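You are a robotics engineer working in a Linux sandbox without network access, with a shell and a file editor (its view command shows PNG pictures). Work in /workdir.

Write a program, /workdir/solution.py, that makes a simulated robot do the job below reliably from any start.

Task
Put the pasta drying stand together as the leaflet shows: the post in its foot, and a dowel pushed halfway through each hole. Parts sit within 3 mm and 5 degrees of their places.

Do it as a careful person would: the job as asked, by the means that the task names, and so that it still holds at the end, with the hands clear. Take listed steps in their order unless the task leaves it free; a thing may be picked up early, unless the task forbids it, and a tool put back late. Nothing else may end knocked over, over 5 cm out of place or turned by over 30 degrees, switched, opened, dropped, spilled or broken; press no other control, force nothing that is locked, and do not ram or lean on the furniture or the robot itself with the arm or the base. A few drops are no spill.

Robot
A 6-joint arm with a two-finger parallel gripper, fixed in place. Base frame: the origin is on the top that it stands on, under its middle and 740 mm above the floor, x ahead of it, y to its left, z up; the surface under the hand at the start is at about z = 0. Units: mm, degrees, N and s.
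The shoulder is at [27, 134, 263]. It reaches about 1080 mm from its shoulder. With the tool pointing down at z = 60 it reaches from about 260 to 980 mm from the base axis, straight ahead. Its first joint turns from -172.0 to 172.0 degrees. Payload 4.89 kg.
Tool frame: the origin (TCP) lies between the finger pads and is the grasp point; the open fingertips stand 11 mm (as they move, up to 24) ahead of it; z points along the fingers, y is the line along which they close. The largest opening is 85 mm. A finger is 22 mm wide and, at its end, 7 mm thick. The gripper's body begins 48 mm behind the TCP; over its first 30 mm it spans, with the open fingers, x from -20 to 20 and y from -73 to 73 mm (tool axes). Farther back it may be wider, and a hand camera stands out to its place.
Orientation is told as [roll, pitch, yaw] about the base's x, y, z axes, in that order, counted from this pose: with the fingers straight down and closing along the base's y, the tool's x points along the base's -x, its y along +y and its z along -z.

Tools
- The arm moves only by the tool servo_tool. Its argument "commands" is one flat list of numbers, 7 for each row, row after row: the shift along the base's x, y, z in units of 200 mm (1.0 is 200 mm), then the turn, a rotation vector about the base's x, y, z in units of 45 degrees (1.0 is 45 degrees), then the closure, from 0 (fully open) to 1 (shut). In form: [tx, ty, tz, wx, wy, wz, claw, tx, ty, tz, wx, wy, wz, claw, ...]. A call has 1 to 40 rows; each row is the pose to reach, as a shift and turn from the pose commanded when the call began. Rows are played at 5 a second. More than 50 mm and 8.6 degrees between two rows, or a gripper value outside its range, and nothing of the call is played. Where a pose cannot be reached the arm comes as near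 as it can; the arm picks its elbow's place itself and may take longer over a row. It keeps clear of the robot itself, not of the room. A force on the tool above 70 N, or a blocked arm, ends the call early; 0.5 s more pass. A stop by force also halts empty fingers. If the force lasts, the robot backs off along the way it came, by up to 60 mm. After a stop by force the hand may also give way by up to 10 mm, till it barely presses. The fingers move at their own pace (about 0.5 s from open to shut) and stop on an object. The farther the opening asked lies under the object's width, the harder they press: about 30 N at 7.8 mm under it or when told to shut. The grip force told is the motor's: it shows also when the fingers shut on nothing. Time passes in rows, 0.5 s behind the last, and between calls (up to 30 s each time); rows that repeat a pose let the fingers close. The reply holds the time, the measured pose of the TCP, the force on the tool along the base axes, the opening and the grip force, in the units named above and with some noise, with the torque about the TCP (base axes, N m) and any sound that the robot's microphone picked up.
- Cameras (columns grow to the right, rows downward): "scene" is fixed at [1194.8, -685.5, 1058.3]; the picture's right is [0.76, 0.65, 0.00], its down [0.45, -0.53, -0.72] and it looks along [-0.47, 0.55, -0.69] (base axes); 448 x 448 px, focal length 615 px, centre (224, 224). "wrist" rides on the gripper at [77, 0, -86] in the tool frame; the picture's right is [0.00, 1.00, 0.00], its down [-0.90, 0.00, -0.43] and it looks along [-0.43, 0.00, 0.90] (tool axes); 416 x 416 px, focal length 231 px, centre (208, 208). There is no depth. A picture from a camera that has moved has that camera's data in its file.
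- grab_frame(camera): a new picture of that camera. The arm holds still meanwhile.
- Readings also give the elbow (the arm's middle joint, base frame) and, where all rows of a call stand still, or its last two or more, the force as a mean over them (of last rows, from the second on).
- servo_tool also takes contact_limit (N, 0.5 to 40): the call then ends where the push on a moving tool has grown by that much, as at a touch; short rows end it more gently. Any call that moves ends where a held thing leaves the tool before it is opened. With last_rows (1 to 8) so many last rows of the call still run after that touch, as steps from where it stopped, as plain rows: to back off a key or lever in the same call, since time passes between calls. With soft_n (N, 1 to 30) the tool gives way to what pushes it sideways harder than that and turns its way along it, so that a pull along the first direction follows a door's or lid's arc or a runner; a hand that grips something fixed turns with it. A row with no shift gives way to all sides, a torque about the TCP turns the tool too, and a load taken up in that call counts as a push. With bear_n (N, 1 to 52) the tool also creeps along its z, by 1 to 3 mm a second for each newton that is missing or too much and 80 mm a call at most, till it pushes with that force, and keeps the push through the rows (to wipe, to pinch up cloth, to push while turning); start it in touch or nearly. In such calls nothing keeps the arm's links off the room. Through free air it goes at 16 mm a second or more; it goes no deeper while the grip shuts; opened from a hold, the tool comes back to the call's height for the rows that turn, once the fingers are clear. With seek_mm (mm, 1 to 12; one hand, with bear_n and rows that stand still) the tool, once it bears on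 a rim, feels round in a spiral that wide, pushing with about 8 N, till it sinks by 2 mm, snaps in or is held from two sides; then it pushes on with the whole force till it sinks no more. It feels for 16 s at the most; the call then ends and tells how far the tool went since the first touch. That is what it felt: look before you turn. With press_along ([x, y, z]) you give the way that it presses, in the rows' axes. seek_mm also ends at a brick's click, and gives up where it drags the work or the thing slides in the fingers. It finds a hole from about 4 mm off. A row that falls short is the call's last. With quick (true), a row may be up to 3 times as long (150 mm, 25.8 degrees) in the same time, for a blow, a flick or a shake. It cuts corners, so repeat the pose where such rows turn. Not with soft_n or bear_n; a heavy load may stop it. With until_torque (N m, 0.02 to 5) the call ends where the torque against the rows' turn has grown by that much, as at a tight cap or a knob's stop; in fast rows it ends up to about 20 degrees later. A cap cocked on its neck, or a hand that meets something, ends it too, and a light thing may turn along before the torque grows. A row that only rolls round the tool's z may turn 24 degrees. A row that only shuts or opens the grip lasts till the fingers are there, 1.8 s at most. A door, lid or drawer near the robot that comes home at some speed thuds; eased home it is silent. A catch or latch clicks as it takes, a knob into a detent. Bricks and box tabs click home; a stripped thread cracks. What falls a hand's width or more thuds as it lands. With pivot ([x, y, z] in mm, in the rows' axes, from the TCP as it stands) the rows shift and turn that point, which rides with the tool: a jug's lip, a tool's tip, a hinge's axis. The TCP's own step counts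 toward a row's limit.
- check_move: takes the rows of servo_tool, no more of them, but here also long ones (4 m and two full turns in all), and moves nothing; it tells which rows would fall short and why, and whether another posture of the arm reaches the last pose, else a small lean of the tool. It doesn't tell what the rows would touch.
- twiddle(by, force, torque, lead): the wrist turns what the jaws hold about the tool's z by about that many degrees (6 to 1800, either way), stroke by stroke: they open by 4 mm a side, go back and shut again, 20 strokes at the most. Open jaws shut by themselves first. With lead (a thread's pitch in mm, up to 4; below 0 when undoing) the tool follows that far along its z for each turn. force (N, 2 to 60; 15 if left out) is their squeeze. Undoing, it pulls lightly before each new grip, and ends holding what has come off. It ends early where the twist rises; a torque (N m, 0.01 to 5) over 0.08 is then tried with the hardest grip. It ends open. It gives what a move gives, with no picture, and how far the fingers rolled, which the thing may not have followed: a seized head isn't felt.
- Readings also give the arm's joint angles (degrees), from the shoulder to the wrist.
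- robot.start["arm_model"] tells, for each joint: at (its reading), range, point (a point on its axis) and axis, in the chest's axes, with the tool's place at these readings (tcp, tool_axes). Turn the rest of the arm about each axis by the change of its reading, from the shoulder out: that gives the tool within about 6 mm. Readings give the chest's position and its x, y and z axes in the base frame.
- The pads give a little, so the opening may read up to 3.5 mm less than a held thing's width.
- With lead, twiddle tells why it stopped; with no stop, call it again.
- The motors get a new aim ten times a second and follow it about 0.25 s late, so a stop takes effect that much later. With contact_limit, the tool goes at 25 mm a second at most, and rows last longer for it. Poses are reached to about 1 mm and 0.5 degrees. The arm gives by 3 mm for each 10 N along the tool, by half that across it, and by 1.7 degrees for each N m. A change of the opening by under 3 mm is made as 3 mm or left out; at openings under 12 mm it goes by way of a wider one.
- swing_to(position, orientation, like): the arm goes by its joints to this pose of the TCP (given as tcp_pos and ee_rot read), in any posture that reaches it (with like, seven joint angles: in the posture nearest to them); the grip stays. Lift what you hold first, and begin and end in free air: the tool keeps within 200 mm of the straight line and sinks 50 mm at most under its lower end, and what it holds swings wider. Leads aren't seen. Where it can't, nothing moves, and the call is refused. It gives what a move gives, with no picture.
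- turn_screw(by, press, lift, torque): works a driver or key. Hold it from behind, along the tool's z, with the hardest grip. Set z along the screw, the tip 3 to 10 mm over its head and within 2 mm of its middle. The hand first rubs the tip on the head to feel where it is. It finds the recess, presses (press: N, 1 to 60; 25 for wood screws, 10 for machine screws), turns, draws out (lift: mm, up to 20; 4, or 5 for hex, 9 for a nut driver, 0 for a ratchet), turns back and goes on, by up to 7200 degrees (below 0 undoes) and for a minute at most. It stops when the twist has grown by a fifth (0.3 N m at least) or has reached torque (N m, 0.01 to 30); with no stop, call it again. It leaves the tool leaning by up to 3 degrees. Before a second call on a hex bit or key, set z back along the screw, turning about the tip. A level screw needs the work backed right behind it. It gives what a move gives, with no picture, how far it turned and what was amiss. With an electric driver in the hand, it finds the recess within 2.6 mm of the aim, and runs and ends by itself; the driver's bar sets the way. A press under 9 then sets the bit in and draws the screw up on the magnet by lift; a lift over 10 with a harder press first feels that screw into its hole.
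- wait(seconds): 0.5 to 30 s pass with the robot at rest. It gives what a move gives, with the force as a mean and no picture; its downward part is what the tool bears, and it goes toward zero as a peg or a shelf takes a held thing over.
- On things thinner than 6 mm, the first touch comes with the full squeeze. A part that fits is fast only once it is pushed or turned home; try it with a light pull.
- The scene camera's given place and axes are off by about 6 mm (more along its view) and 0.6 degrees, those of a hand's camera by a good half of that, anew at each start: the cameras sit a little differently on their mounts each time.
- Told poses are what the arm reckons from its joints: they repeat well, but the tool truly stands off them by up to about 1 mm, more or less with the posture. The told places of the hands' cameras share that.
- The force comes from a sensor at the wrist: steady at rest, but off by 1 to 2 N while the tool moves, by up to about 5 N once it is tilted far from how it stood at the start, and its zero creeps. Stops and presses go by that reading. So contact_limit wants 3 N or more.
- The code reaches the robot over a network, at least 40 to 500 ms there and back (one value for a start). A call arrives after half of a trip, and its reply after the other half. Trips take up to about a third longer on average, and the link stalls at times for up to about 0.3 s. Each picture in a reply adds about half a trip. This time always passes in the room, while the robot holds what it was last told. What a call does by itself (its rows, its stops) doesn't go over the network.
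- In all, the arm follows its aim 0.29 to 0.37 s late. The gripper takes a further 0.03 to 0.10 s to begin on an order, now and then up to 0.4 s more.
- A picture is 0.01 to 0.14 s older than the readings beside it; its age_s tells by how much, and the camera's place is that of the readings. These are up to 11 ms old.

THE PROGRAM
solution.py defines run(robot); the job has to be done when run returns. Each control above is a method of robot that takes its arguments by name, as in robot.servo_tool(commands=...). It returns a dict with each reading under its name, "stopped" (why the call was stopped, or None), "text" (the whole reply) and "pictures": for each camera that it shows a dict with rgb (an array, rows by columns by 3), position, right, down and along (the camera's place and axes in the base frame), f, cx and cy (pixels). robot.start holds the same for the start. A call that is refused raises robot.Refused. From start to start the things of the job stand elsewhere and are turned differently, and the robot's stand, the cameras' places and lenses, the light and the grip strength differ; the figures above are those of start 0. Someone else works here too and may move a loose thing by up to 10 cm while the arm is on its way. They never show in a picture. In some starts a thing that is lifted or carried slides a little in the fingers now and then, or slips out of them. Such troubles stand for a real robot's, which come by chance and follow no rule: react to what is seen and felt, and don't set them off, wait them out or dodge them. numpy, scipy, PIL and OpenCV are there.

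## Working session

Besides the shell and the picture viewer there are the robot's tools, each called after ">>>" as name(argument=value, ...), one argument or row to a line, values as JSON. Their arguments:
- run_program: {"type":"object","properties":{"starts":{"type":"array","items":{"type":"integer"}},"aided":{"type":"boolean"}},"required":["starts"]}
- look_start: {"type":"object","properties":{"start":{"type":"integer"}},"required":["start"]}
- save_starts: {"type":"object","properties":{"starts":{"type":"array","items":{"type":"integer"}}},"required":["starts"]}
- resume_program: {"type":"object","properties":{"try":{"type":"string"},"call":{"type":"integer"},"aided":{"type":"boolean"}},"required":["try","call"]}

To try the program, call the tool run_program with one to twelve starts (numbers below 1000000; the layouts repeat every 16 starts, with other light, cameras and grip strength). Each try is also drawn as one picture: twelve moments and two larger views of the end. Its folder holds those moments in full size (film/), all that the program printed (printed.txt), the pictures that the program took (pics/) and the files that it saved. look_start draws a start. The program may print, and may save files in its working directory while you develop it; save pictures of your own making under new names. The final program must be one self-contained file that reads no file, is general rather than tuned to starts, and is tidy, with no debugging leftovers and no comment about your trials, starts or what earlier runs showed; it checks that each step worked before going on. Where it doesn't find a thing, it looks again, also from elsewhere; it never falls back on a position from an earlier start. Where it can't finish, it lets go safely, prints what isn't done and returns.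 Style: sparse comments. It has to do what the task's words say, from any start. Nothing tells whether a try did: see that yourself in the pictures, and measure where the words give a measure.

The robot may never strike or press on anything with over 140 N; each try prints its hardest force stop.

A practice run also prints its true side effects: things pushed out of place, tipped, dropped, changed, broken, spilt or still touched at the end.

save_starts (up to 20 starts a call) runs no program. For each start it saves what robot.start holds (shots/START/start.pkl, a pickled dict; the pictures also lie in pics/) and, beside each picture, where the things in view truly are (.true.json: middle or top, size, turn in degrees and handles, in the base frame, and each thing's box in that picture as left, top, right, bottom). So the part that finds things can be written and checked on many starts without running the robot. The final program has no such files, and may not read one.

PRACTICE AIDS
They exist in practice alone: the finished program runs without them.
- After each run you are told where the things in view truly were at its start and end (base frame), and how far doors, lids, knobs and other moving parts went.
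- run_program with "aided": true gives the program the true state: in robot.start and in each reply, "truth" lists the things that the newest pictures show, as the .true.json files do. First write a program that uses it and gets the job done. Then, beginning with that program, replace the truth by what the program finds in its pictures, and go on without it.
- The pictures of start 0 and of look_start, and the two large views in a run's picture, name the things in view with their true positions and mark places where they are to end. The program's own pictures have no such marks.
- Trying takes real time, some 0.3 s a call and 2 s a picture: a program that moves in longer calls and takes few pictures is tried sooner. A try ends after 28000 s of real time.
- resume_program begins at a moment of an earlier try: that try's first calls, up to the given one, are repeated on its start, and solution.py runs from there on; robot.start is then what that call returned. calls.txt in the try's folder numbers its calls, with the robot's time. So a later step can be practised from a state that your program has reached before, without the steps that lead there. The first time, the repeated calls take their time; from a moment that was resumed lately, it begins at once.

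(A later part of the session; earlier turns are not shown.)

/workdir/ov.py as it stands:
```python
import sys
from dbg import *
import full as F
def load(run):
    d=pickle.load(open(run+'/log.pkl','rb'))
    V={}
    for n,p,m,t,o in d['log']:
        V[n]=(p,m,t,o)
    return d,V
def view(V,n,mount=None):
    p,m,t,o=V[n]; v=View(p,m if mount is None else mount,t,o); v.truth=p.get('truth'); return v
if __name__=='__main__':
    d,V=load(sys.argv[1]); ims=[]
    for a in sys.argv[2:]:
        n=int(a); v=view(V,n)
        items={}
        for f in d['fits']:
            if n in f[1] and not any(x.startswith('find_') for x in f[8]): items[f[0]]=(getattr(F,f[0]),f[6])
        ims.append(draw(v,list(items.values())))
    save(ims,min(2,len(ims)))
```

View /workdir/runs/023_start58/film.png

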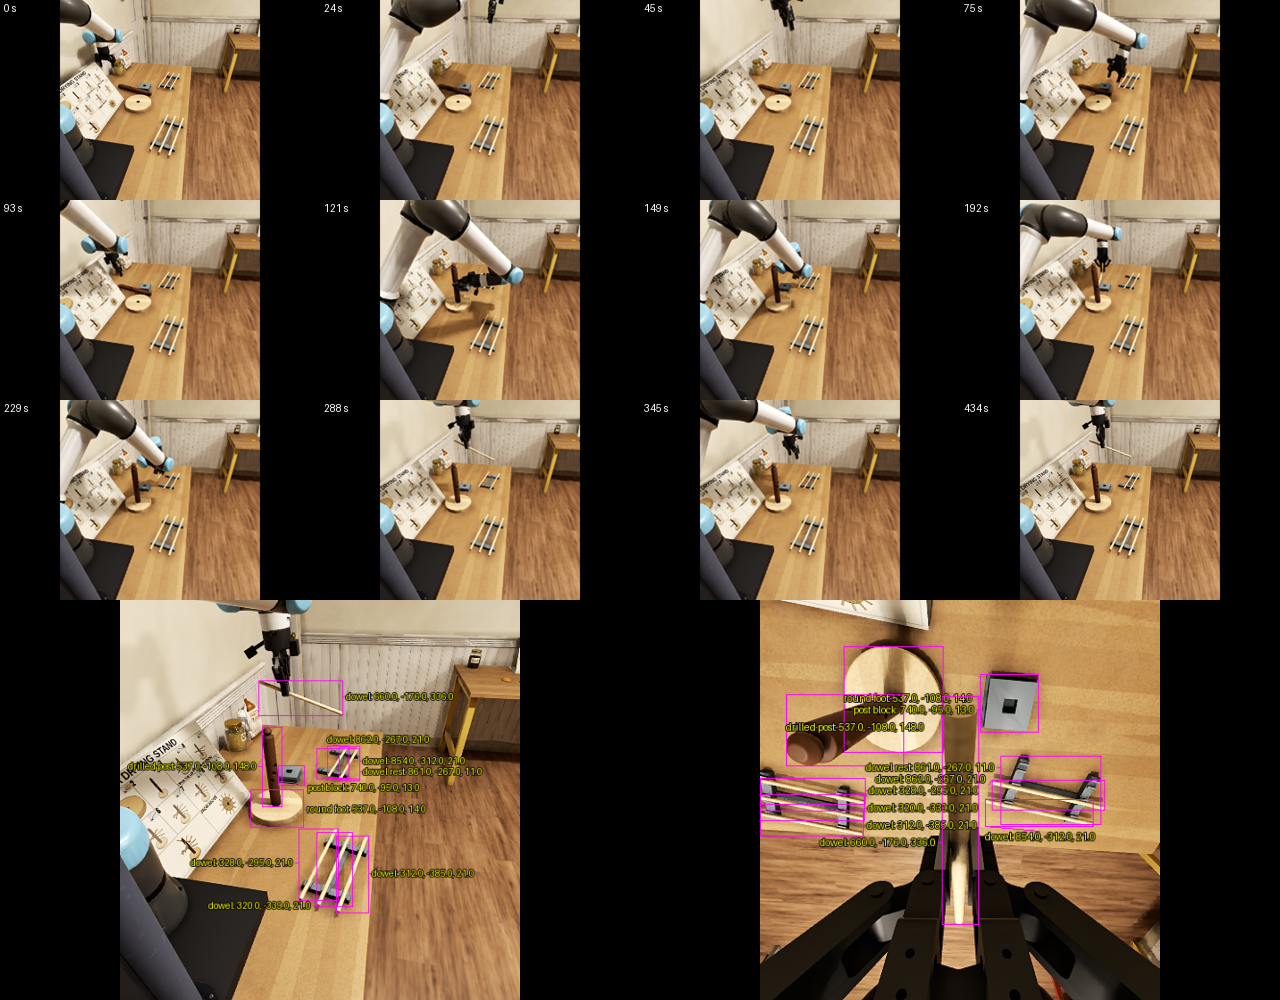

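```bash
cd /workdir && cat dbg.py | head -50; python ov.py runs/023_start58 77 5 8 19
```

```text
from full import *
import pickle
np.set_printoptions(precision=2,suppress=True,linewidth=220)
def draw(view,items,scale=2,gamma=.7,crop=None,reach=2):
    im=cv2.resize((255*(view.rgb[...,::-1]/255)**gamma).astype(np.uint8),None,fx=scale,fy=scale,interpolation=cv2.INTER_CUBIC)
    cs,_=cv2.findContours(cv2.resize(view.clear,None,fx=scale,fy=scale,interpolation=cv2.INTER_NEAREST),cv2.RETR_LIST,cv2.CHAIN_APPROX_SIMPLE); cv2.drawContours(im,cs,-1,(255,255,0),1)
    for m,T in items:
        P,uv,n,g=m.edges(view,T,reach); q=view.pixels(place(T,P))
        for a,b,ok in zip(q,uv,g):
            a=tuple(np.round((a+.5)*scale-.5).astype(int)); b=tuple(np.round((b+.5)*scale-.5).astype(int))
            cv2.line(im,a,b,(0,0,255) if ok else (0,0,0),1); cv2.circle(im,a,1,(0,255,0) if ok else (255,0,0),-1)
    if crop: im=im[int(crop[1]*scale):int(crop[3]*scale),int(crop[0]*scale):int(crop[2]*scale)]
    return im
def save(ims,cols,name='/workdir/view/a.png'):
    h=max(i.shape[0] for i in ims); w=max(i.shape[1] for i in ims)
    ims=[cv2.copyMakeBorder(i,0,h-i.shape[0],0,w-i.shape[1],0) for i in ims]
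    while len(ims)%cols: ims.append(ims[0]*0)
    cv2.imwrite(name,np.vstack([np.hstack(ims[k:k+cols]) for k in range(0,len(ims),cols)]))
def logview(l,mount): return View(l[2],mount,tool_pose(l[1]),l[1]['grip_width'])
def show(T): return np.r_[T[:3,3],azimuth(T[:3,0]),azimuth(T[:3,2]),np.degrees(np.arccos(T[2,2]))]
```

View /workdir/view/a.png

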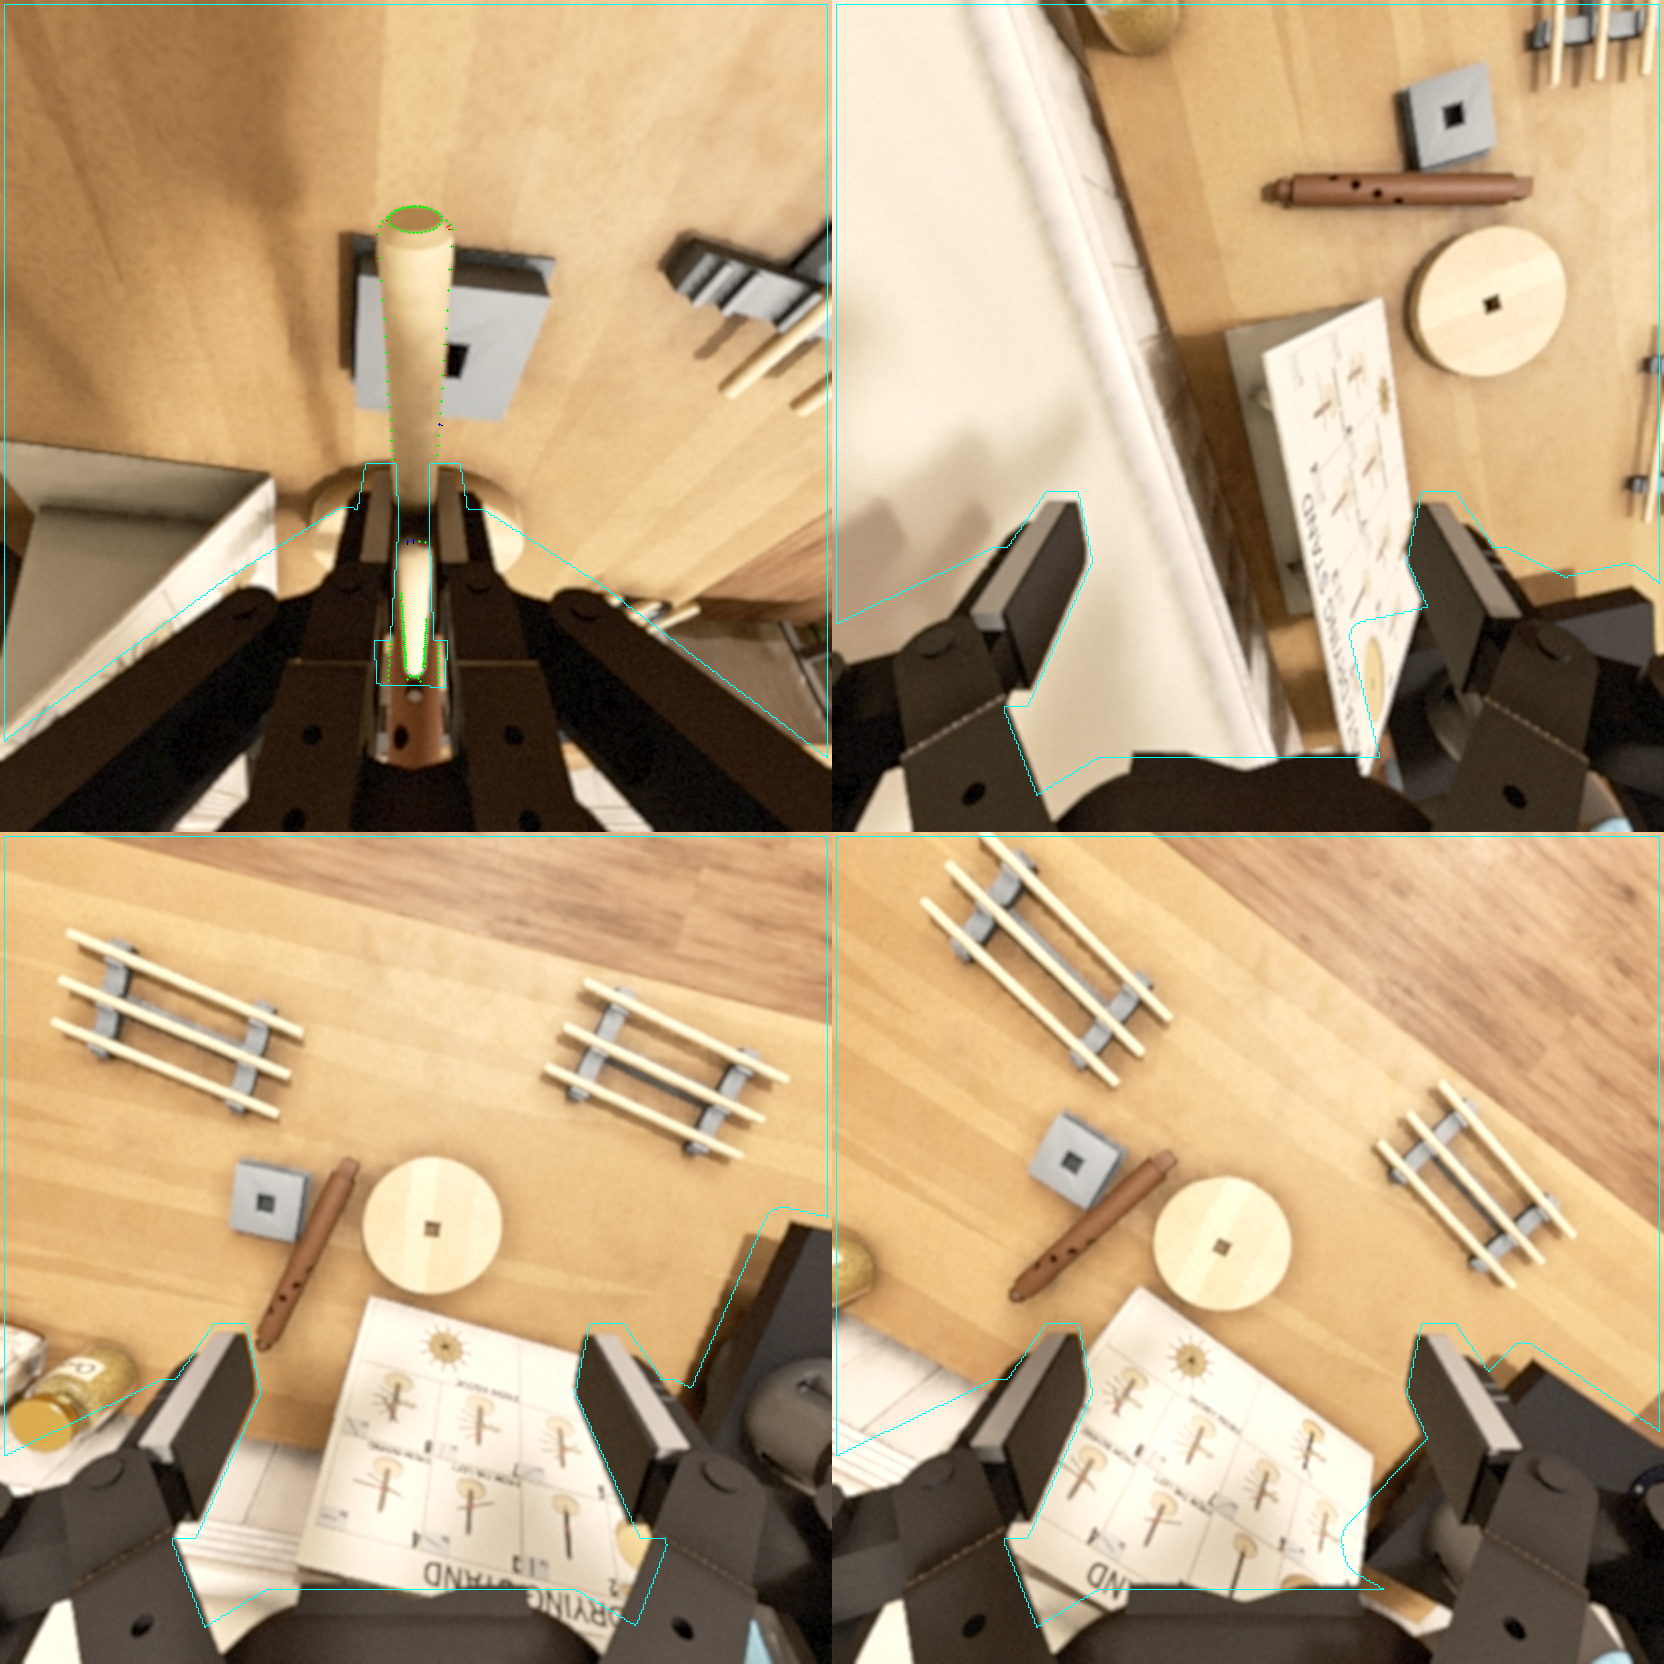

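```bash
cd /workdir && grep -v "^ *#[0-9]* \[" runs/023_start65/out.txt | cut -c1-170 | sed -e 's/yaw.*//' | head -150
```

```text
> survey [] #0 0s
  > rise [] #1 1s
  find_leaflet [4] [ 454.2 -644.3   -0. ]ERR [ 80.2 -75.6   0.2] 
  > look_round [] #4 5s
  find_leaflet [4, 7, 9, 11, 13] [ 375.3 -568.8    0.1]ERR [ 3.1 -0.5  0.9] 
  find_post [4, 7, 9, 11, 13] [ 526.1 -235.2  142.5]ERR [ 1.1  1.8 -0.5] 
  > make_room [] #13 20s
  > calibrate [] #13 20s
    = {}
> seat_post [] #25 37s
  > take_post [] #25 37s
    > locate_post [] #25 37s
      find_post [28] [ 526.5 -236.2  142.5]ERR [ 1.5  0.8 -0.5] 
    > plan_post_grasp [] #28 43s
      = [-1.8 -5.4 45.7] z [ 0.2  0.7 -0.7] x [-0.2 -0.7 -0.7] [-0.4  0.6 -0.7]
    fit POST [31] share 0.47 moved [-1.7  0.7  0.1] [ -0.   -0.  -11.3] ERR [-0.2  0.  -0.4] 
    fit POST [28, 31] share 0.72 moved [ 0.  -0.4  1.7] [-0.2 -0.2 -1. ] ERR [ 0.1 -0.2  1.3] 
    > take [34.0] #31 48s
  > look_at_held_post [] #37 63s
    fit POST [37] share 0.68 moved [-1.3  0.1 -0.7] [ 0.1 -0.1 -3.8] ERR [0.5 1.  1.4] 
  fit FOOT [37] share 0.94 moved [-0.4 -0.6  0. ] [-0.  -0.  -0.5] ERR [-1.1  0.2 -0.6] 
  > look_at_held_post [] #40 77s
    fit POST [40] share 0.66 moved [-1.2 -0.9 -0.6] [ 0.5 -0.2 -0.3] ERR [1.4 0.1 0.8] 
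  > lower_post [] #40 77s
    #43 STOP stopped in row 6: the force on the tool changed by as much as was asked; the commanded pose now lies on the row's line, as far along as the tool got ['tcp_po
    #44 STOP stopped in row 5: it sank and bears again, or is held from two sides; the commanded pose is now the measured one ['tcp_pos: [403.2, -385.9, 194.5]', 'ft_forc
    = True
  > release [52] #44 102s
  > check_stand [(0, 3)] #46 105s
    fit DISC [49] share 0.88 moved [ 1.8  0.7 -0. ] [-0. -0.  0.] ERR [ 0.5  1.  -0.6] 
    fit DISC [51] share 0.95 moved [1.9 0.6 0. ] [-0. -0. -0.] ERR [ 0.6  0.8 -0.6] 
    fit SEATED_POST [49, 51] share 1.00 moved [-0.3 -0.1 -0. ] [ 0.3 -0.1  0. ] ERR [ 0.1  0.1 -0.5] 
> fill_hole [0] #51 110s
  > insert_dowel [0] #51 110s
    > take_dowel [0] #51 110s
      > locate_dowel [0] #51 110s
        > plan_dowel [0] #52 111s
          = [ 650.4 -554.6   21. ] ((0, 0), 90) draw [0. 0. 2.]
        find_dowels [54] [ 649.  -555.6   21. ]ERR [ 0.   0.4 -0. ] 
        > plan_dowel [0] #54 113s
          = [ 649.  -555.6   21. ] ((0, 0), 90) draw [0. 0. 2.]
      fit HELD_DOWEL [58] share 0.81 moved [ 0.1  1.3 -0. ] [-0.  -0.   0.2] ERR [ 1.   1.3 -0. ] 
      > take [10.0] #58 120s
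    > aim [0, 0, 0] #62 126s
      fit HELD_DOWEL [65] share 0.95 moved [ 1.1  0.7 -2.1] [-0.2 -1.7 -0. ] ERR [ 1.6 -1.7 -1.4] 
      fit SEATED_POST [65] share 0.00 moved [-0.  0.  0.] [0. 0. 0.] ERR [ 0.1  0.1 -0.5] 
    > check_stand [] #65 137s
      fit DISC [68] share 0.89 moved [-1.1 -0.6  0. ] [-0.  0.  0.] ERR [-0.7  0.9 -0.6] 
      fit SEATED_POST [68] share 0.90 moved [-0.4 -0.1  0.1] [-0.  -0.5 -0.3] ERR [-1.   0.7 -0.5] 
    > aim [0, 0, -24] #68 143s
      fit HELD_DOWEL [70] share 0.99 moved [-2.   0.2  1.2] [ 0.   1.1 -0. ] ERR [ 0.4 -0.9  0.2] 
      fit SEATED_POST [70] share 0.00 moved [ 0. -0.  0.] [0. 0. 0.] ERR [-1.   0.7 -0.5] 
    > check_stand [] #70 148s
      fit DISC [73] share 0.90 moved [-1.  -0.6  0. ] [ 0. -0.  0.] ERR [-0.7  0.9 -0.6] 
      fit SEATED_POST [73] share 0.77 moved [-0.5 -0.2  0. ] [-0.1 -0.5 -0.3] ERR [-1.   0.9 -0.5] 
    > aim [0, 0, 0] #73 154s
      fit HELD_DOWEL [75] share 0.96 moved [ 1.8 -0.2 -2.9] [-0.  -1.3  0. ] ERR [ 3.  -3.1 -0.7] 
      fit SEATED_POST [75] share 0.00 moved [ 0. -0.  0.] [0. 0. 0.] ERR [-1.   0.9 -0.5] 
    > check_stand [] #75 158s
      fit DISC [78] share 0.89 moved [-1.4 -1.   0. ] [-0.  0.  0.] ERR [-1.2  0.8 -0.6] 
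      fit SEATED_POST [78] share 0.87 moved [-0.4 -0.2  0. ] [ 0.  -0.6  0.1] ERR [-1.2  0.6 -0.5] 
    > aim [0, 0, -24] #78 164s
      fit HELD_DOWEL [80] share 0.99 moved [-2.1  0.2  1.6] [ 0.   1.3 -0. ] ERR [ 1.5 -2.4  0.3] 
      fit SEATED_POST [80] share 0.00 moved [0. 0. 0.] [0. 0. 0.] ERR [-1.2  0.6 -0.5] 
    > push [-24, 85] #80 169s
      = 85
    > release [24] #92 190s
  > centre_dowel [0] #94 193s
    > check_stand [] #94 193s
      fit DISC [97] share 0.85 moved [-0.9 -0.4  0. ] [-0. -0.  0.] ERR [ 0.6  1.  -0.6] 
      fit SEATED_POST [97] share 0.82 moved [-0.2 -0.2  0. ] [ 0.3 -0.4  0. ] ERR [-0.5  0.  -0.5] 
    > measure_dowel [0] #97 197s
      fit DOWEL [97] share 0.37 moved [ 0.  -0.1 -0. ] [-0.  -0.   0.5] ERR [ 3.1 -1.1 -1.4] 
      = {0: -41.5}
    > ease [3.5, 12] #97 197s
    > check_stand [] #104 210s
      fit DISC [107] share 0.85 moved [-6.3 -0.5 -0. ] [-0. -0.  0.] ERR [ 0.1  1.1 -0.6] 
      fit SEATED_POST [107] share 0.94 moved [-0.2 -0.1 -0. ] [ 0.3 -0.2  0.1] ERR [-0.7  0.2 -0.5] 
    > measure_dowel [0] #107 214s
      fit DOWEL [107] share 0.20 moved [-0.  -0.1 -0. ] [-0.   0.   0.7] ERR [-33.5  23.4  -0.3] 
      = {0: -39.2}
    > ease [3.5, 12] #107 214s
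    > check_stand [] #114 227s
      fit DISC [117] share 0.86 moved [-9.8  0.5  0. ] [-0. -0.  0.] ERR [ 0.5  1.2 -0.6] 
      fit SEATED_POST [117] share 0.94 moved [-0.2 -0.1 -0. ] [ 0.4 -0.2 -0. ] ERR [-0.3  0.2 -0.5] 
    > measure_dowel [0] #117 231s
      fit DOWEL [117] share 0.40 moved [-0.  -0.1 -0. ] [-0.   0.   0.7] ERR [-30.1  22.5  -0.3] 
      = {0: -35.2}
    > ease [3.5, 12] #117 231s
    > check_stand [] #124 245s
      fit DISC [127] share 0.87 moved [-8.9 -0.5  0. ] [-0.  0.  0.] ERR [-0.   1.  -0.6] 
      fit SEATED_POST [127] share 0.94 moved [-0.3 -0.1 -0. ] [ 0.4 -0.2 -0.1] ERR [-0.8 -0.  -0.5] 
    > measure_dowel [0] #127 249s
      fit DOWEL [127] share 0.40 moved [ 0.  -0.1 -0. ] [-0.  -0.   1.1] ERR [-27.7  20.2  -0.3] 
      = {0: -32.5}
    > ease [3.5, 12] #127 249s
    > check_stand [] #134 262s
      fit DISC [137] share 0.87 moved [-7.9  0.2  0. ] [-0.  0.  0.] ERR [ 0.7  0.8 -0.6] 
      fit SEATED_POST [137] share 0.94 moved [-0.3 -0.1 -0. ] [ 0.4 -0.3 -0.1] ERR [-0.3 -0.3 -0.5] 
    > measure_dowel [0] #137 266s
      fit DOWEL [137] share 0.60 moved [-0.  -0.1 -0. ] [-0.   0.   1.3] ERR [-26.1  18.9  -0.3] 
      = {0: -30.7}
    > ease [3.5, 12] #137 266s
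    > check_stand [] #144 278s
      fit DISC [147] share 0.85 moved [-6.4 -0.5  0. ] [-0.  0.  0.] ERR [ 0.2  1.1 -0.6] 
      fit SEATED_POST [147] share 0.91 moved [-0.2 -0.1 -0. ] [ 0.4 -0.4 -0. ] ERR [-0.9 -0.  -0.5] 
    > measure_dowel [0] #147 282s
      fit DOWEL [147] share 0.53 moved [-0.  -0.1 -0. ] [-0.   0.   1.3] ERR [-23.7  17.2  -0.3] 
      = {0: -27.2}
    > ease [3.5, 12] #147 283s
    !! the dowel does not stay centred
  !! the dowel does not stay centred
> let_go [] #154 297s
  > release [14.0] #154 297s
> fill_hole [0] #156 299s
  > centre_dowel [0] #156 299s
    > check_stand [] #156 299s
      fit DISC [159] share 0.83 moved [-6.  -0.2  0. ] [-0.  0. -0.] ERR [-0.8  0.4 -0.6] 
      fit SEATED_POST [159] share 0.98 moved [-0.1 -0.3 -0. ] [0.3 0.  0. ] ERR [ 0.2 -0.5 -0.5] 
    > measure_dowel [0] #159 303s
      fit DOWEL [159] share 0.40 moved [ 0. -0. -0.] [-0.  -0.   1.3] ERR [-21.8  15.6  -0.3] 
      = {0: -25.2}
    > ease [3.5, 12] #159 303s
    > check_stand [] #167 321s
      fit DISC [170] share 0.87 moved [-15.5  -0.1   0. ] [-0.  0.  0.] ERR [ 0.6  0.5 -0.6] 
      fit SEATED_POST [170] share 0.94 moved [-0.2 -0.2 -0. ] [ 0.4 -0.2 -0.1] ERR [-0.1 -0.6 -0.5] 
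    > measure_dowel [0] #170 325s
      fit DOWEL [170] share 0.40 moved [-0. -0. -0.] [-0.   0.   1.3] ERR [-14.   10.6  -0.3] 
      = {0: -16.2}
    > ease [3.5, 12] #170 325s
    > check_stand [] #177 337s
      fit DISC [180] share 0.85 moved [-4.2 -0.3  0. ] [-0.  0.  0.] ERR [-0.   0.7 -0.6] 
      fit SEATED_POST [180] share 0.93 moved [-0.2 -0.2 -0. ] [ 0.4 -0.3  0.1] ERR [-1.  -0.3 -0.5] 
    > measure_dowel [0] #180 341s
      fit DOWEL [180] share 0.20 moved [-0.  -0.1 -0. ] [-0. -0.  1.] ERR [-12.8   8.9  -1.3] 
      = {0: -14.5}
    > ease [3.5, 12] #180 341s
    > check_stand [] #187 353s
      fit DISC [190] share 0.85 moved [-2.8  0.4  0. ] [-0.  0.  0.] ERR [-0.   0.6 -0.6] 
      fit SEATED_POST [190] share 1.00 moved [-0.2 -0.2 -0. ] [ 0.4 -0.1  0. ] ERR [-0.5 -0.6 -0.5] 
    > measure_dowel [0] #190 357s
      fit DOWEL [190] share 0.20 moved [-0. -0. -0.] [-0.   0.   0.6] ERR [-10.5   7.6  -1.3] 
      = {0: -12.8}
    > ease [3.5, 12] #190 357s
    > check_stand [] #197 369s
      fit DISC [200] share 0.87 moved [-0.1 -0.7  0. ] [-0.  0. -0.] ERR [-0.5  0.1 -0.6] 
      fit SEATED_POST [200] share 1.00 moved [-0.1 -0.2 -0. ] [ 0.6 -0.1 -0.1] ERR [-0.4 -1.  -0.5] 
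    > measure_dowel [0] #200 374s
      fit DOWEL [200] share 0.76 moved [ 0. -0. -0.] [-0.  -0.   0.5] ERR [ 0.7 -0.7 -1.3] 
      = {0: 0.7}
```

View /workdir/runs/023_start65/film.png

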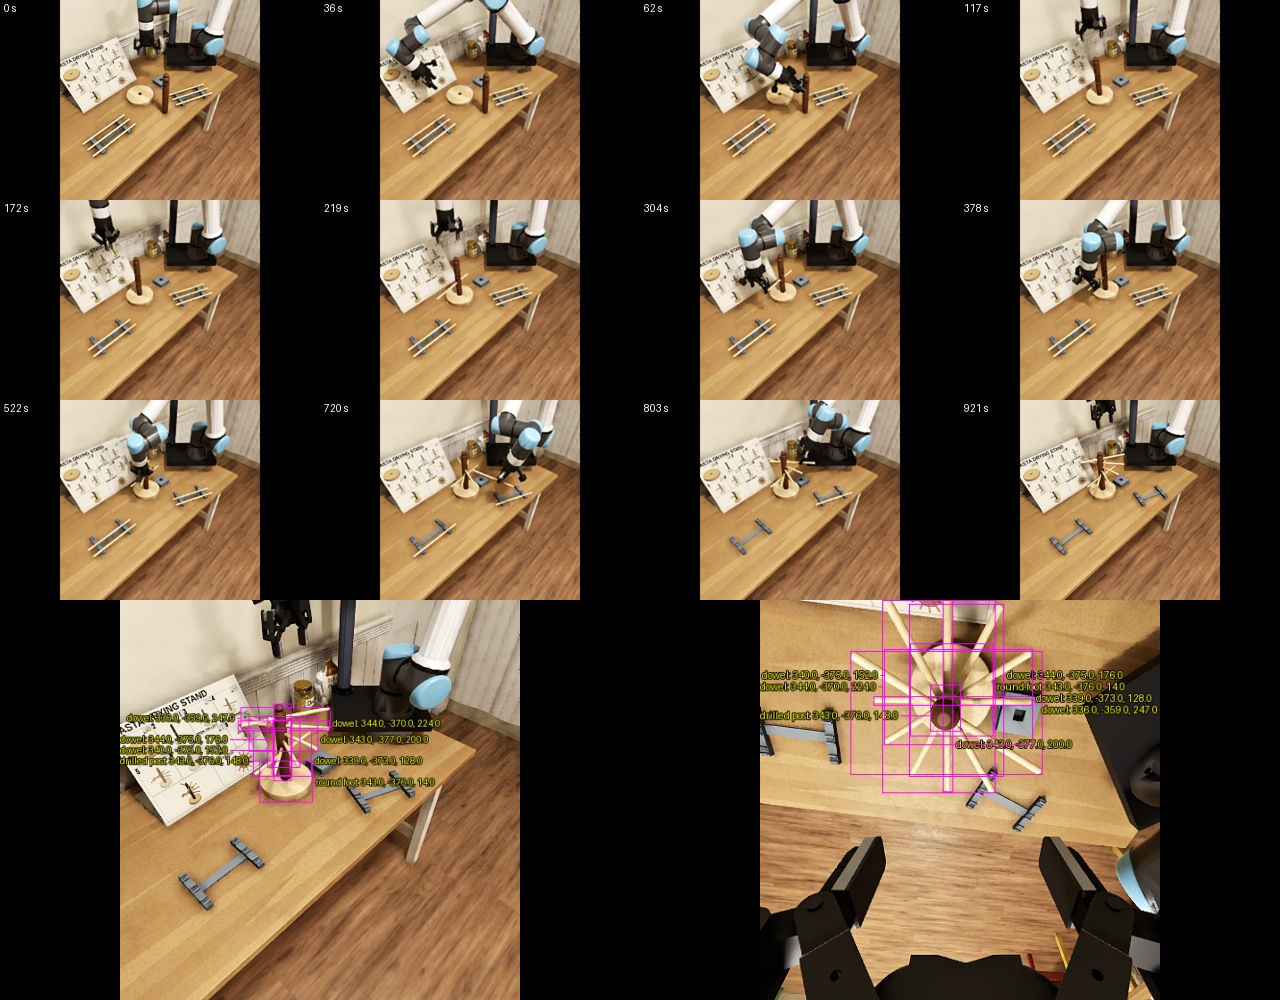

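```bash
cd /workdir && grep -A9 "> ease" runs/023_start65/out.txt | grep "ease\|#[0-9]* \[\|STOP" | cut -c1-130 | head -130; grep -A14 "> push" runs/023_start65/out.txt | cut -c1-100 | head -18
```

```text
    > ease [3.5, 12] #97 197s
      #98 [ 392.5 -418.6  387.9] F [0.2 0.1 0.3] w 0.0
      #99 [ 551.3 -505.3  177.9] F [-0.7  0.4  0.8] w 0.0
      #100 [ 551.3 -505.8  133.1] F [-0.   0.5  0.7] w 0.0
      #101 [ 551.3 -505.8  133.2] F [0.1 0.5 0.7] w 0.0
      #102 [ 543.  -499.1  134. ] F [-0.4 -0.1  0.1] w 0.0
      #103 [ 534.5 -493.1  133.6] F [ 2.1 -1.9  1.5] w 0.0
      #104 [ 541.7 -498.7  178.3] F [-0.3  0.3 -0.2] w 0.0
    > ease [3.5, 12] #107 214s
      #108 [ 371.1 -402.6  387.6] F [ 0.5 -0.1  0.3] w 0.0
      #109 [ 545.1 -499.5  182.1] F [-0.8  0.6  0.5] w 0.0
      #110 [ 545.2 -499.9  138.2] F [0.1 0.3 1. ] w 0.0
      #111 [ 545.2 -499.8  136.9] F [-0.1  0.1  0.5] w 0.0
      #112 [ 535.1 -492.5  137.6] F [-0.1 -0.6  0.3] w 0.0
      #113 [ 524.1 -485.2  138.4] F [ 1.9 -1.3  0.7] w 0.0
      #114 [ 532.3 -490.8  182.4] F [-0.3  0.1  0.1] w 0.0
    > ease [3.5, 12] #117 231s
      #118 [ 365.9 -399.9  387.9] F [ 0.2 -0.1  0.7] w 0.0
      #119 [ 534.5 -491.7  182.2] F [-0.7  0.   1.1] w 0.0
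      #120 [ 534.4 -492.1  137.7] F [-0.3 -0.2  1.1] w 0.0
      #121 [ 534.5 -492.1  137.8] F [-0.3 -0.2  1.2] w 0.0
      #122 [ 524.3 -484.6  137.2] F [-0.1 -0.6  0.5] w 0.0
      #123 [ 515.6 -478.2  137.9] F [ 1.7 -1.1  1.3] w 0.0
      #124 [ 523.1 -483.9  182.7] F [-0.4  0.   0.4] w 0.0
    > ease [3.5, 12] #127 249s
      #128 [ 357.9 -393.9  388.1] F [-0.1  0.1  0.8] w 0.0
      #129 [ 525.2 -483.9  182. ] F [-0.4 -0.2  0.7] w 0.0
      #130 [ 524.3 -484.7  137.5] F [-0.5  0.2  0.8] w 0.0
      #131 [ 524.3 -484.7  137.6] F [-0.5  0.2  0.9] w 0.0
      #132 [ 515.9 -478.1  137.4] F [ 0.8 -0.6  0.9] w 0.0
      #133 [ 507.2 -471.9  137.6] F [ 1.9 -1.6  1.7] w 0.0
      #134 [ 514.9 -477.5  182.2] F [-0.5  0.5 -0.1] w 0.0
    > ease [3.5, 12] #137 266s
      #138 [ 351.4 -389.   388. ] F [0.  0.  0.6] w 0.0
      #139 [ 517.2 -478.6  182.2] F [-0.7  0.2  0.6] w 0.0
      #140 [ 517.5 -478.5  137.4] F [-0.2  0.6  0.9] w 0.0
      #141 [ 517.5 -478.5  137.4] F [-0.2  0.7  1.1] w 0.0
      #142 [ 508.3 -473.1  137.5] F [-0.1 -0.3  0.4] w 0.0
      #143 [ 499.7 -466.8  138. ] F [ 1.4 -1.4  0.8] w 0.0
      #144 [ 507.8 -472.1  182.4] F [-0.7  0.3  0.3] w 0.0
    > ease [3.5, 12] #147 283s
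      #148 [ 344.1 -384.2  387.3] F [-0.1 -0.3  0.1] w 0.0
      #149 [ 509.  -473.5  182.8] F [-0.8  0.4  1. ] w 0.0
      #150 [ 508.7 -473.4  138. ] F [-0.4 -0.1  0.5] w 0.0
      #151 [ 508.7 -473.4  138.1] F [-0.5  0.   0.6] w 0.0
      #152 [ 500.8 -467.7  137.4] F [-0.4 -0.1  0.6] w 0.0
      #153 [ 493.2 -462.1  137.6] F [ 1.7 -1.2  0.9] w 0.0
      #154 [ 500.7 -467.8  182. ] F [-0.3 -0.1  0.3] w 0.0
    > ease [3.5, 12] #159 303s
      #160 [ 352.8 -394.   387.4] F [-0.4  0.6  0.3] w 0.0
      #161 [ 511.7 -457.1  179.8] F [-0.9  0.2  0.8] w 0.0
      #162 [ 504.5 -466.2  136.8] F [-0.1  0.6  1.1] w 0.0
      #163 [ 504.5 -466.2  136.8] F [-0.1  0.6  1.2] w 0.0
      #164 [ 494.5 -459.3  136.8] F [ 0.4 -0.3  0.8] w 0.0
      #165 [ 484.7 -452.8  137. ] F [ 0.5 -0.3  0.6] w 0.0
      #166 [ 474.7 -445.3  136.9] F [ 2.4 -1.4  1.4] w 0.0
      #167 [ 488.7 -440.8  180. ] F [-0.3 -0.3  0.4] w 0.0
    > ease [3.5, 12] #170 325s
      #171 [ 338.9 -383.   387.4] F [-0.3  0.3  0.8] w 0.0
      #172 [ 482.1 -454.8  181.8] F [-1.   0.1  0.8] w 0.0
      #173 [ 482.1 -455.   137.6] F [-0.6 -0.2  0.7] w 0.0
      #174 [ 482.1 -455.1  137.6] F [-0.8 -0.1  0.9] w 0.0
      #175 [ 474.7 -449.5  137.2] F [0.  0.  0.4] w 0.0
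      #176 [ 467.1 -444.5  138.2] F [ 1.6 -1.6  1.1] w 0.0
      #177 [ 474.7 -449.1  182.9] F [-0.6  0.1  0.1] w 0.0
    > ease [3.5, 12] #180 341s
      #181 [ 321.3 -369.   387.4] F [-0.1 -0.   0.6] w 0.0
      #182 [ 476.6 -452.1  182.7] F [-0.1 -0.4  0.9] w 0.0
      #183 [ 476.9 -452.2  137.5] F [-0.7  0.2  0.6] w 0.0
      #184 [ 476.9 -452.2  137.6] F [-0.7  0.3  0.6] w 0.0
      #185 [ 469.7 -447.6  137.7] F [-0.5  0.4 -0.2] w 0.0
      #186 [ 462.4 -442.2  138. ] F [ 1.8 -1.1  0.8] w 0.0
      #187 [ 470.  -447.7  182.1] F [-0.1  0.4  0.1] w 0.0
    > ease [3.5, 12] #190 357s
      #191 [ 321.1 -372.2  388. ] F [-0.5 -0.6  0.5] w 0.0
      #192 [ 464.6 -461.5  179.8] F [-1.6  0.1  0.4] w 0.0
      #193 [ 471.6 -453.4  136.8] F [-1.1  0.1  0.1] w 0.0
      #194 [ 471.5 -453.3  136.8] F [-1.2  0.4  0.1] w 0.0
      #195 [ 461.1 -445.3  136.2] F [-0.4 -0.1 -0.4] w 0.0
      #196 [ 451.1 -438.5  137.1] F [-0.7 -0.3  0. ] w 0.0
      #197 [ 452.2 -453.2  180.4] F [-0.9  0.2 -0.5] w 0.0
    > ease [3.5, 12] #265 503s
      #266 [ 342.8 -329.6  411.7] F [-0.8 -0.  -0.1] w 0.0
      #267 [ 520.6 -275.2  226.7] F [-1.  -0.6  0. ] w 0.0
      #268 [ 520.8 -275.6  181.7] F [-0.8  0.1  0.1] w 0.0
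      #269 [ 520.8 -275.6  181.8] F [-0.8  0.1  0. ] w 0.0
      #270 [ 510.3 -280.3  181.5] F [-0.2  0.7 -0.1] w 0.0
      #271 [ 499.4 -284.4  182.6] F [-0.8  0.4  0.1] w 0.0
      #272 [ 488.9 -289.2  182.2] F [ 0.   0.8 -0.2] w 0.0
      #273 [ 477.8 -293.7  183.3] F [-0.5  0.5  0.7] w 0.0
      #274 [ 468.1 -298.6  183.2] F [-0.1 -0.  -0.1] w 0.0
    > ease [3.5, 12] #278 528s
      #279 [ 317.  -338.8  412.2] F [-0.5 -0.5 -0.3] w 0.0
      #280 [ 478.1 -291.2  231.7] F [-0.7  0.1  0.8] w 0.0
      #281 [ 478.4 -291.6  186.5] F [-0.3 -0.2  0.6] w 0.0
      #282 [ 478.4 -291.6  186.5] F [-0.2 -0.2  0.6] w 0.0
      #283 [ 469.8 -294.4  186.6] F [-0.4  0.4  0.5] w 0.0
      #284 [ 463.3 -297.9  186.3] F [-0.7  0.2  0.6] w 0.0
      #285 [ 472.2 -293.9  232.1] F [-0.6 -0.1 -0.4] w 0.0
    > ease [3.5, 12] #291 548s
      #292 [ 317.1 -339.8  411.5] F [-0.8  0.   0.2] w 0.0
      #293 [ 245.7 -403.5  295.8] F [-0.3  0.   0.8] w 0.0
      #294 [ 193.9 -416.4  229.7] F [-0.4  0.1  0.7] w 0.0
      #295 [ 194.1 -416.6  184.7] F [-0.1  0.2  1. ] w 0.0
      #296 [ 194.1 -416.6  184.7] F [-0.1  0.3  1.1] w 0.0
      #297 [ 200.6 -413.8  184.7] F [-1.2 -0.5  0.4] w 0.0
      #298 [ 207.1 -410.   184.5] F [-0.9 -0.2  0.2] w 0.0
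      #299 [ 198.2 -414.4  229.7] F [-0.1  0.2 -0.2] w 0.0
    > push [-24, 85] #80 169s
      #81 [ 527.3 -497.1  145.3] F [-0.3 -0.1 -0.2] w 9.6
      #82 [ 520.  -491.7  146. ] F [ 0.1 -0.6  0.5] w 9.6
      #83 [ 511.4 -485.2  144.6] F [-0.7 -0.2 -0.1] w 9.6
      #84 [ 503.4 -479.1  144.3] F [-0.7 -0.7 -0.1] w 9.6
      #85 [ 494.8 -473.6  144.1] F [-0.5 -0.3 -0.4] w 9.6
      #86 [ 487.5 -467.6  143.6] F [-0.3  0.   0.2] w 9.6
      #87 [ 479.7 -461.7  143.6] F [-0.5 -0.2 -0.1] w 9.6
      #88 [ 466.  -451.9  142.3] F [-0.4 -0.6  0.9] w 9.6
      #89 [ 453.4 -442.8  142.2] F [-0.8 -0.3  0.3] w 9.6
      #90 [ 440.4 -432.9  141.8] F [-0.7 -0.6  0.1] w 9.6
      #91 [ 436.7 -430.2  141.5] F [-0.8 -0.7 -0.1] w 9.6
      #92 [ 439.9 -432.9  139.4] F [-1.2  0.1 -0.4] w 9.6
      = 85
    > release [24] #92 190s
--
    > push [0, 130.0] #215 413s
      #216 [ 542.3 -376.   173.1] F [-0.3 -0.3  0.4] w 9.6
```

```bash
cd /workdir && cat > offs.py <<'EOF'
import sys,pickle,numpy as np
d=pickle.load(open(sys.argv[1]+'/log.pkl','rb')); last=None; foot=None
for n,p,m,t,o in d['log']:
    tr=p.get('truth') or []
    f=[x for x in tr if x['name']=='round foot']; po=[x for x in tr if x['name']=='drilled post']
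    if f: foot=np.array(f[0]['centre'][:2],float)
    if foot is None: continue
    s='foot %s'%foot+(' post %s tilt %s'%(np.array(po[0]['centre'][:2])-foot,po[0]['tilt']) if po else '')
    for x in sorted([x for x in tr if x['name']=='dowel' and x['centre'][2]>100 and np.linalg.norm(x['centre'][:2]-foot)<125],key=lambda x:x['centre'][2]):
        u=np.array([np.cos(np.radians(x['yaw'])),np.sin(np.radians(x['yaw']))])
        s+=' | z%d %.1f'%(x['centre'][2],(x['centre'][:2]-foot)@u)
    if s!=last: print(n,s)
    last=s
EOF
python offs.py runs/023_start65; grep -v "^ *#[0-9]* \[" runs/023_start65/out.txt | cut -c1-170 | sed -e 's/yaw.*//' | sed -n '151,400p' | grep "fit SEATED\|fit DISC\|!!\|push\|= {\|> aim" | cut -c1-110
```

```text
1 foot [ 393. -391.] post [132. 154.] tilt 0
37 foot [ 393. -391.] post [127. -46.] tilt 70
40 foot [ 393. -391.] post [-1.  0.] tilt 0
49 foot [ 394. -392.] post [0. 0.] tilt 0
97 foot [ 393. -392.] post [1. 0.] tilt 0 | z127 42.2
107 foot [ 389. -389.] post [0. 0.] tilt 0 | z127 40.2
117 foot [ 381. -383.] post [0. 0.] tilt 0 | z127 37.2
127 foot [ 374. -378.] post [0. 0.] tilt 0 | z127 33.6
137 foot [ 367. -373.] post [0. 0.] tilt 0 | z127 32.2
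147 foot [ 362. -370.] post [0. 0.] tilt 0 | z127 28.6
159 foot [ 358. -366.] post [-1.  0.] tilt 0 | z127 26.4
170 foot [ 344. -357.] post [0. 0.] tilt 0 | z127 17.8
180 foot [ 341. -355.] post [0. 0.] tilt 0 | z128 15.0
190 foot [ 339. -353.] post [0. 0.] tilt 0 | z128 12.8
200 foot [ 339. -353.] post [0. 0.] tilt 0 | z128 -0.8
235 foot [ 339. -353.] post [0. 0.] tilt 0 | z128 0.0 | z152 1.0
265 foot [ 339. -353.] post [0. 0.] tilt 0 | z128 0.0 | z152 0.0 | z175 44.4
278 foot [ 337. -354.] post [0. 0.] tilt 0 | z128 0.0 | z152 1.0 | z176 0.9
288 foot [ 337. -354.] post [0. 0.] tilt 0 | z128 0.0 | z152 1.0 | z176 -3.2
302 foot [ 337. -354.] post [0. 0.] tilt 0 | z128 0.0 | z152 1.0 | z176 0.0
336 foot [ 337. -355.] post [0. 0.] tilt 0 | z128 -0.6 | z152 1.1 | z176 0.4 | z200 0.6
343 foot [ 337. -355.] post [-2.  1.] tilt 1 | z128 -2.2 | z152 2.1 | z176 -1.5 | z201 1.8
349 foot [ 337. -355.] post [0. 0.] tilt 0 | z128 -0.6 | z152 0.1 | z176 0.4 | z200 0.6
369 foot [ 337. -355.] post [0. 0.] tilt 0 | z128 -0.6 | z152 0.1 | z176 1.3 | z200 0.6 | z224 0.0
418 foot [ 343. -376.] post [0. 0.] tilt 0 | z128 -5.0 | z152 3.1 | z176 1.3 | z200 0.8 | z224 6.1 | z247 -18.4
    > aim [1, 0, 0] #211 393s
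      fit SEATED_POST [215] share 0.76 moved [ 0.  -0.1  2.6] [-0.1  0.  -0. ] ERR [-0.4 -1.   2.1] 
    > push [0, 130.0] #215 413s
      fit DISC [235] share 0.80 moved [ 0.1 -0.8  0. ] [-0.  0.  0.] ERR [-0.5 -0.1 -0.6] 
      fit SEATED_POST [235] share 0.95 moved [-0.1 -0.2 -0. ] [ 0.4  0.  -0.1] ERR [-0.  -0.6 -0.5] 
      = {0: 0.7, 1: 1.2}
    > aim [2, 0, 0] #246 465s
      fit SEATED_POST [248] share 0.40 moved [0.  0.4 1.2] [-0.2  0.   0. ] ERR [ 0.3 -1.4  0.7] 
    > push [0, 85] #248 472s
      fit DISC [265] share 0.80 moved [ 1.  -0.6  0. ] [-0. -0. -0.] ERR [ 0.4 -0.5 -0.6] 
      fit SEATED_POST [265] share 0.60 moved [-0.  -0.1 -0. ] [ 0.3 -0.3  0. ] ERR [-0.8 -0.1 -0.5] 
      = {0: 0.7, 1: 1.2, 2: -45.2}
      fit DISC [278] share 0.84 moved [-0.1 -2.1  0. ] [ 0. -0.  0.] ERR [ 0.6  0.  -0.6] 
      fit SEATED_POST [278] share 0.56 moved [-0.  0. -0.] [-0.1 -0.6 -0. ] ERR [-0.8  0.3 -0.5] 
      = {0: 0.7, 1: 1.2, 2: -2.2}
      fit DISC [288] share 0.84 moved [-0.5  0.3  0. ] [-0. -0.  0.] ERR [ 0.4  0.5 -0.6] 
      fit SEATED_POST [288] share 0.20 moved [-0.1  0.1 -0. ] [-0.2 -0.7 -0. ] ERR [-1.   0.5 -0.5] 
      !! the post is not seated in the foot
    !! the post is not seated in the foot
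  !! the post is not seated in the foot
      fit DISC [291] share 0.83 moved [-0.2 -0.2  0. ] [ 0. -0.  0.] ERR [ 0.3 -0.  -0.6] 
      fit SEATED_POST [291] share 0.59 moved [-0.  0. -0.] [-0.1 -0.4 -0. ] ERR [-0.4  0.2 -0.5] 
      = {0: 0.7, 1: 1.2, 2: 2.5}
      fit DISC [302] share 0.80 moved [-0.7 -1.7  0. ] [0. 0. 0.] ERR [-0.9 -1.  -0.6] 
      fit SEATED_POST [302] share 0.45 moved [-0.1 -0.2 -0. ] [ 0.2 -0.1  0. ] ERR [ 0.3 -0.5 -0.5] 
      = {0: 0.7, 1: 1.2, 2: 0.5}
    > aim [3, 0, 0] #313 593s
      fit SEATED_POST [316] share 0.71 moved [0.  0.3 2.4] [-0.2  0.  -0. ] ERR [ 1.  -1.   1.8] 
    > push [0, 130.0] #316 610s
      fit DISC [336] share 0.80 moved [-1.  -0.1  0. ] [-0.  0.  0.] ERR [-0.2  1.6 -0.6] 
      fit SEATED_POST [336] share 0.45 moved [-0.1 -0.  -0. ] [ 0.2 -0.3 -0. ] ERR [-0.2  0.6 -0.5] 
      = {0: 0.7, 1: 1.2, 2: 0.5, 3: 0.0}
    > aim [4, 0, 0] #347 673s
      fit SEATED_POST [349] share 0.72 moved [0.  0.2 2.4] [-0.3  0.  -0. ] ERR [0.7 0.5 1.9] 
    > push [0, 130.0] #349 679s
      fit DISC [369] share 0.74 moved [-0.9  0.3 -0. ] [-0.  0. -0.] ERR [ 0.1  1.8 -0.6] 
      fit SEATED_POST [369] share 0.40 moved [-0.1  0.  -0. ] [ 0.1 -0.3 -0. ] ERR [-0.1  0.8 -0.5] 
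      = {0: 0.7, 1: 1.2, 2: 0.5, 3: 0.0, 4: 0.0}
    !! the dowel was not seen in its hole
  !! the dowel was not seen in its hole
      fit DISC [372] share 0.72 moved [0.4 0.1 0. ] [ 0. -0.  0.] ERR [ 1.   0.9 -0.6] 
      fit SEATED_POST [372] share 0.56 moved [ 0. -0. -0.] [ 0.3 -0.   0. ] ERR [ 0.6  0.3 -0.5] 
      = {0: 0.7, 1: 1.2, 2: 0.5, 3: 0.0, 4: -1.0}
    > aim [5, 180, 12] #382 740s
      fit SEATED_POST [385] share 0.73 moved [0.  1.4 2.9] [-0.2  0.   0. ] ERR [-1.1 -0.4  2.3] 
    > push [12, 130.0] #385 753s
      fit DISC [418] share 0.17 moved [-1.2  3.5 -0. ] [-0. -0.  0.] ERR [-4.3 25.6 -0.6] 
      fit DISC [418] share 0.30 moved [-3.4  0.9  0. ] [-0. -0. -0.] ERR [ 75.3 121.9   0. ] 
      fit DISC [418] share 0.32 moved [0.  0.3 0. ] [ 0.  -0.   1.8] ERR [ 75.4 122.1   0. ] 
      !! the foot was not found
    !! the foot was not found
  !! the foot was not found
```

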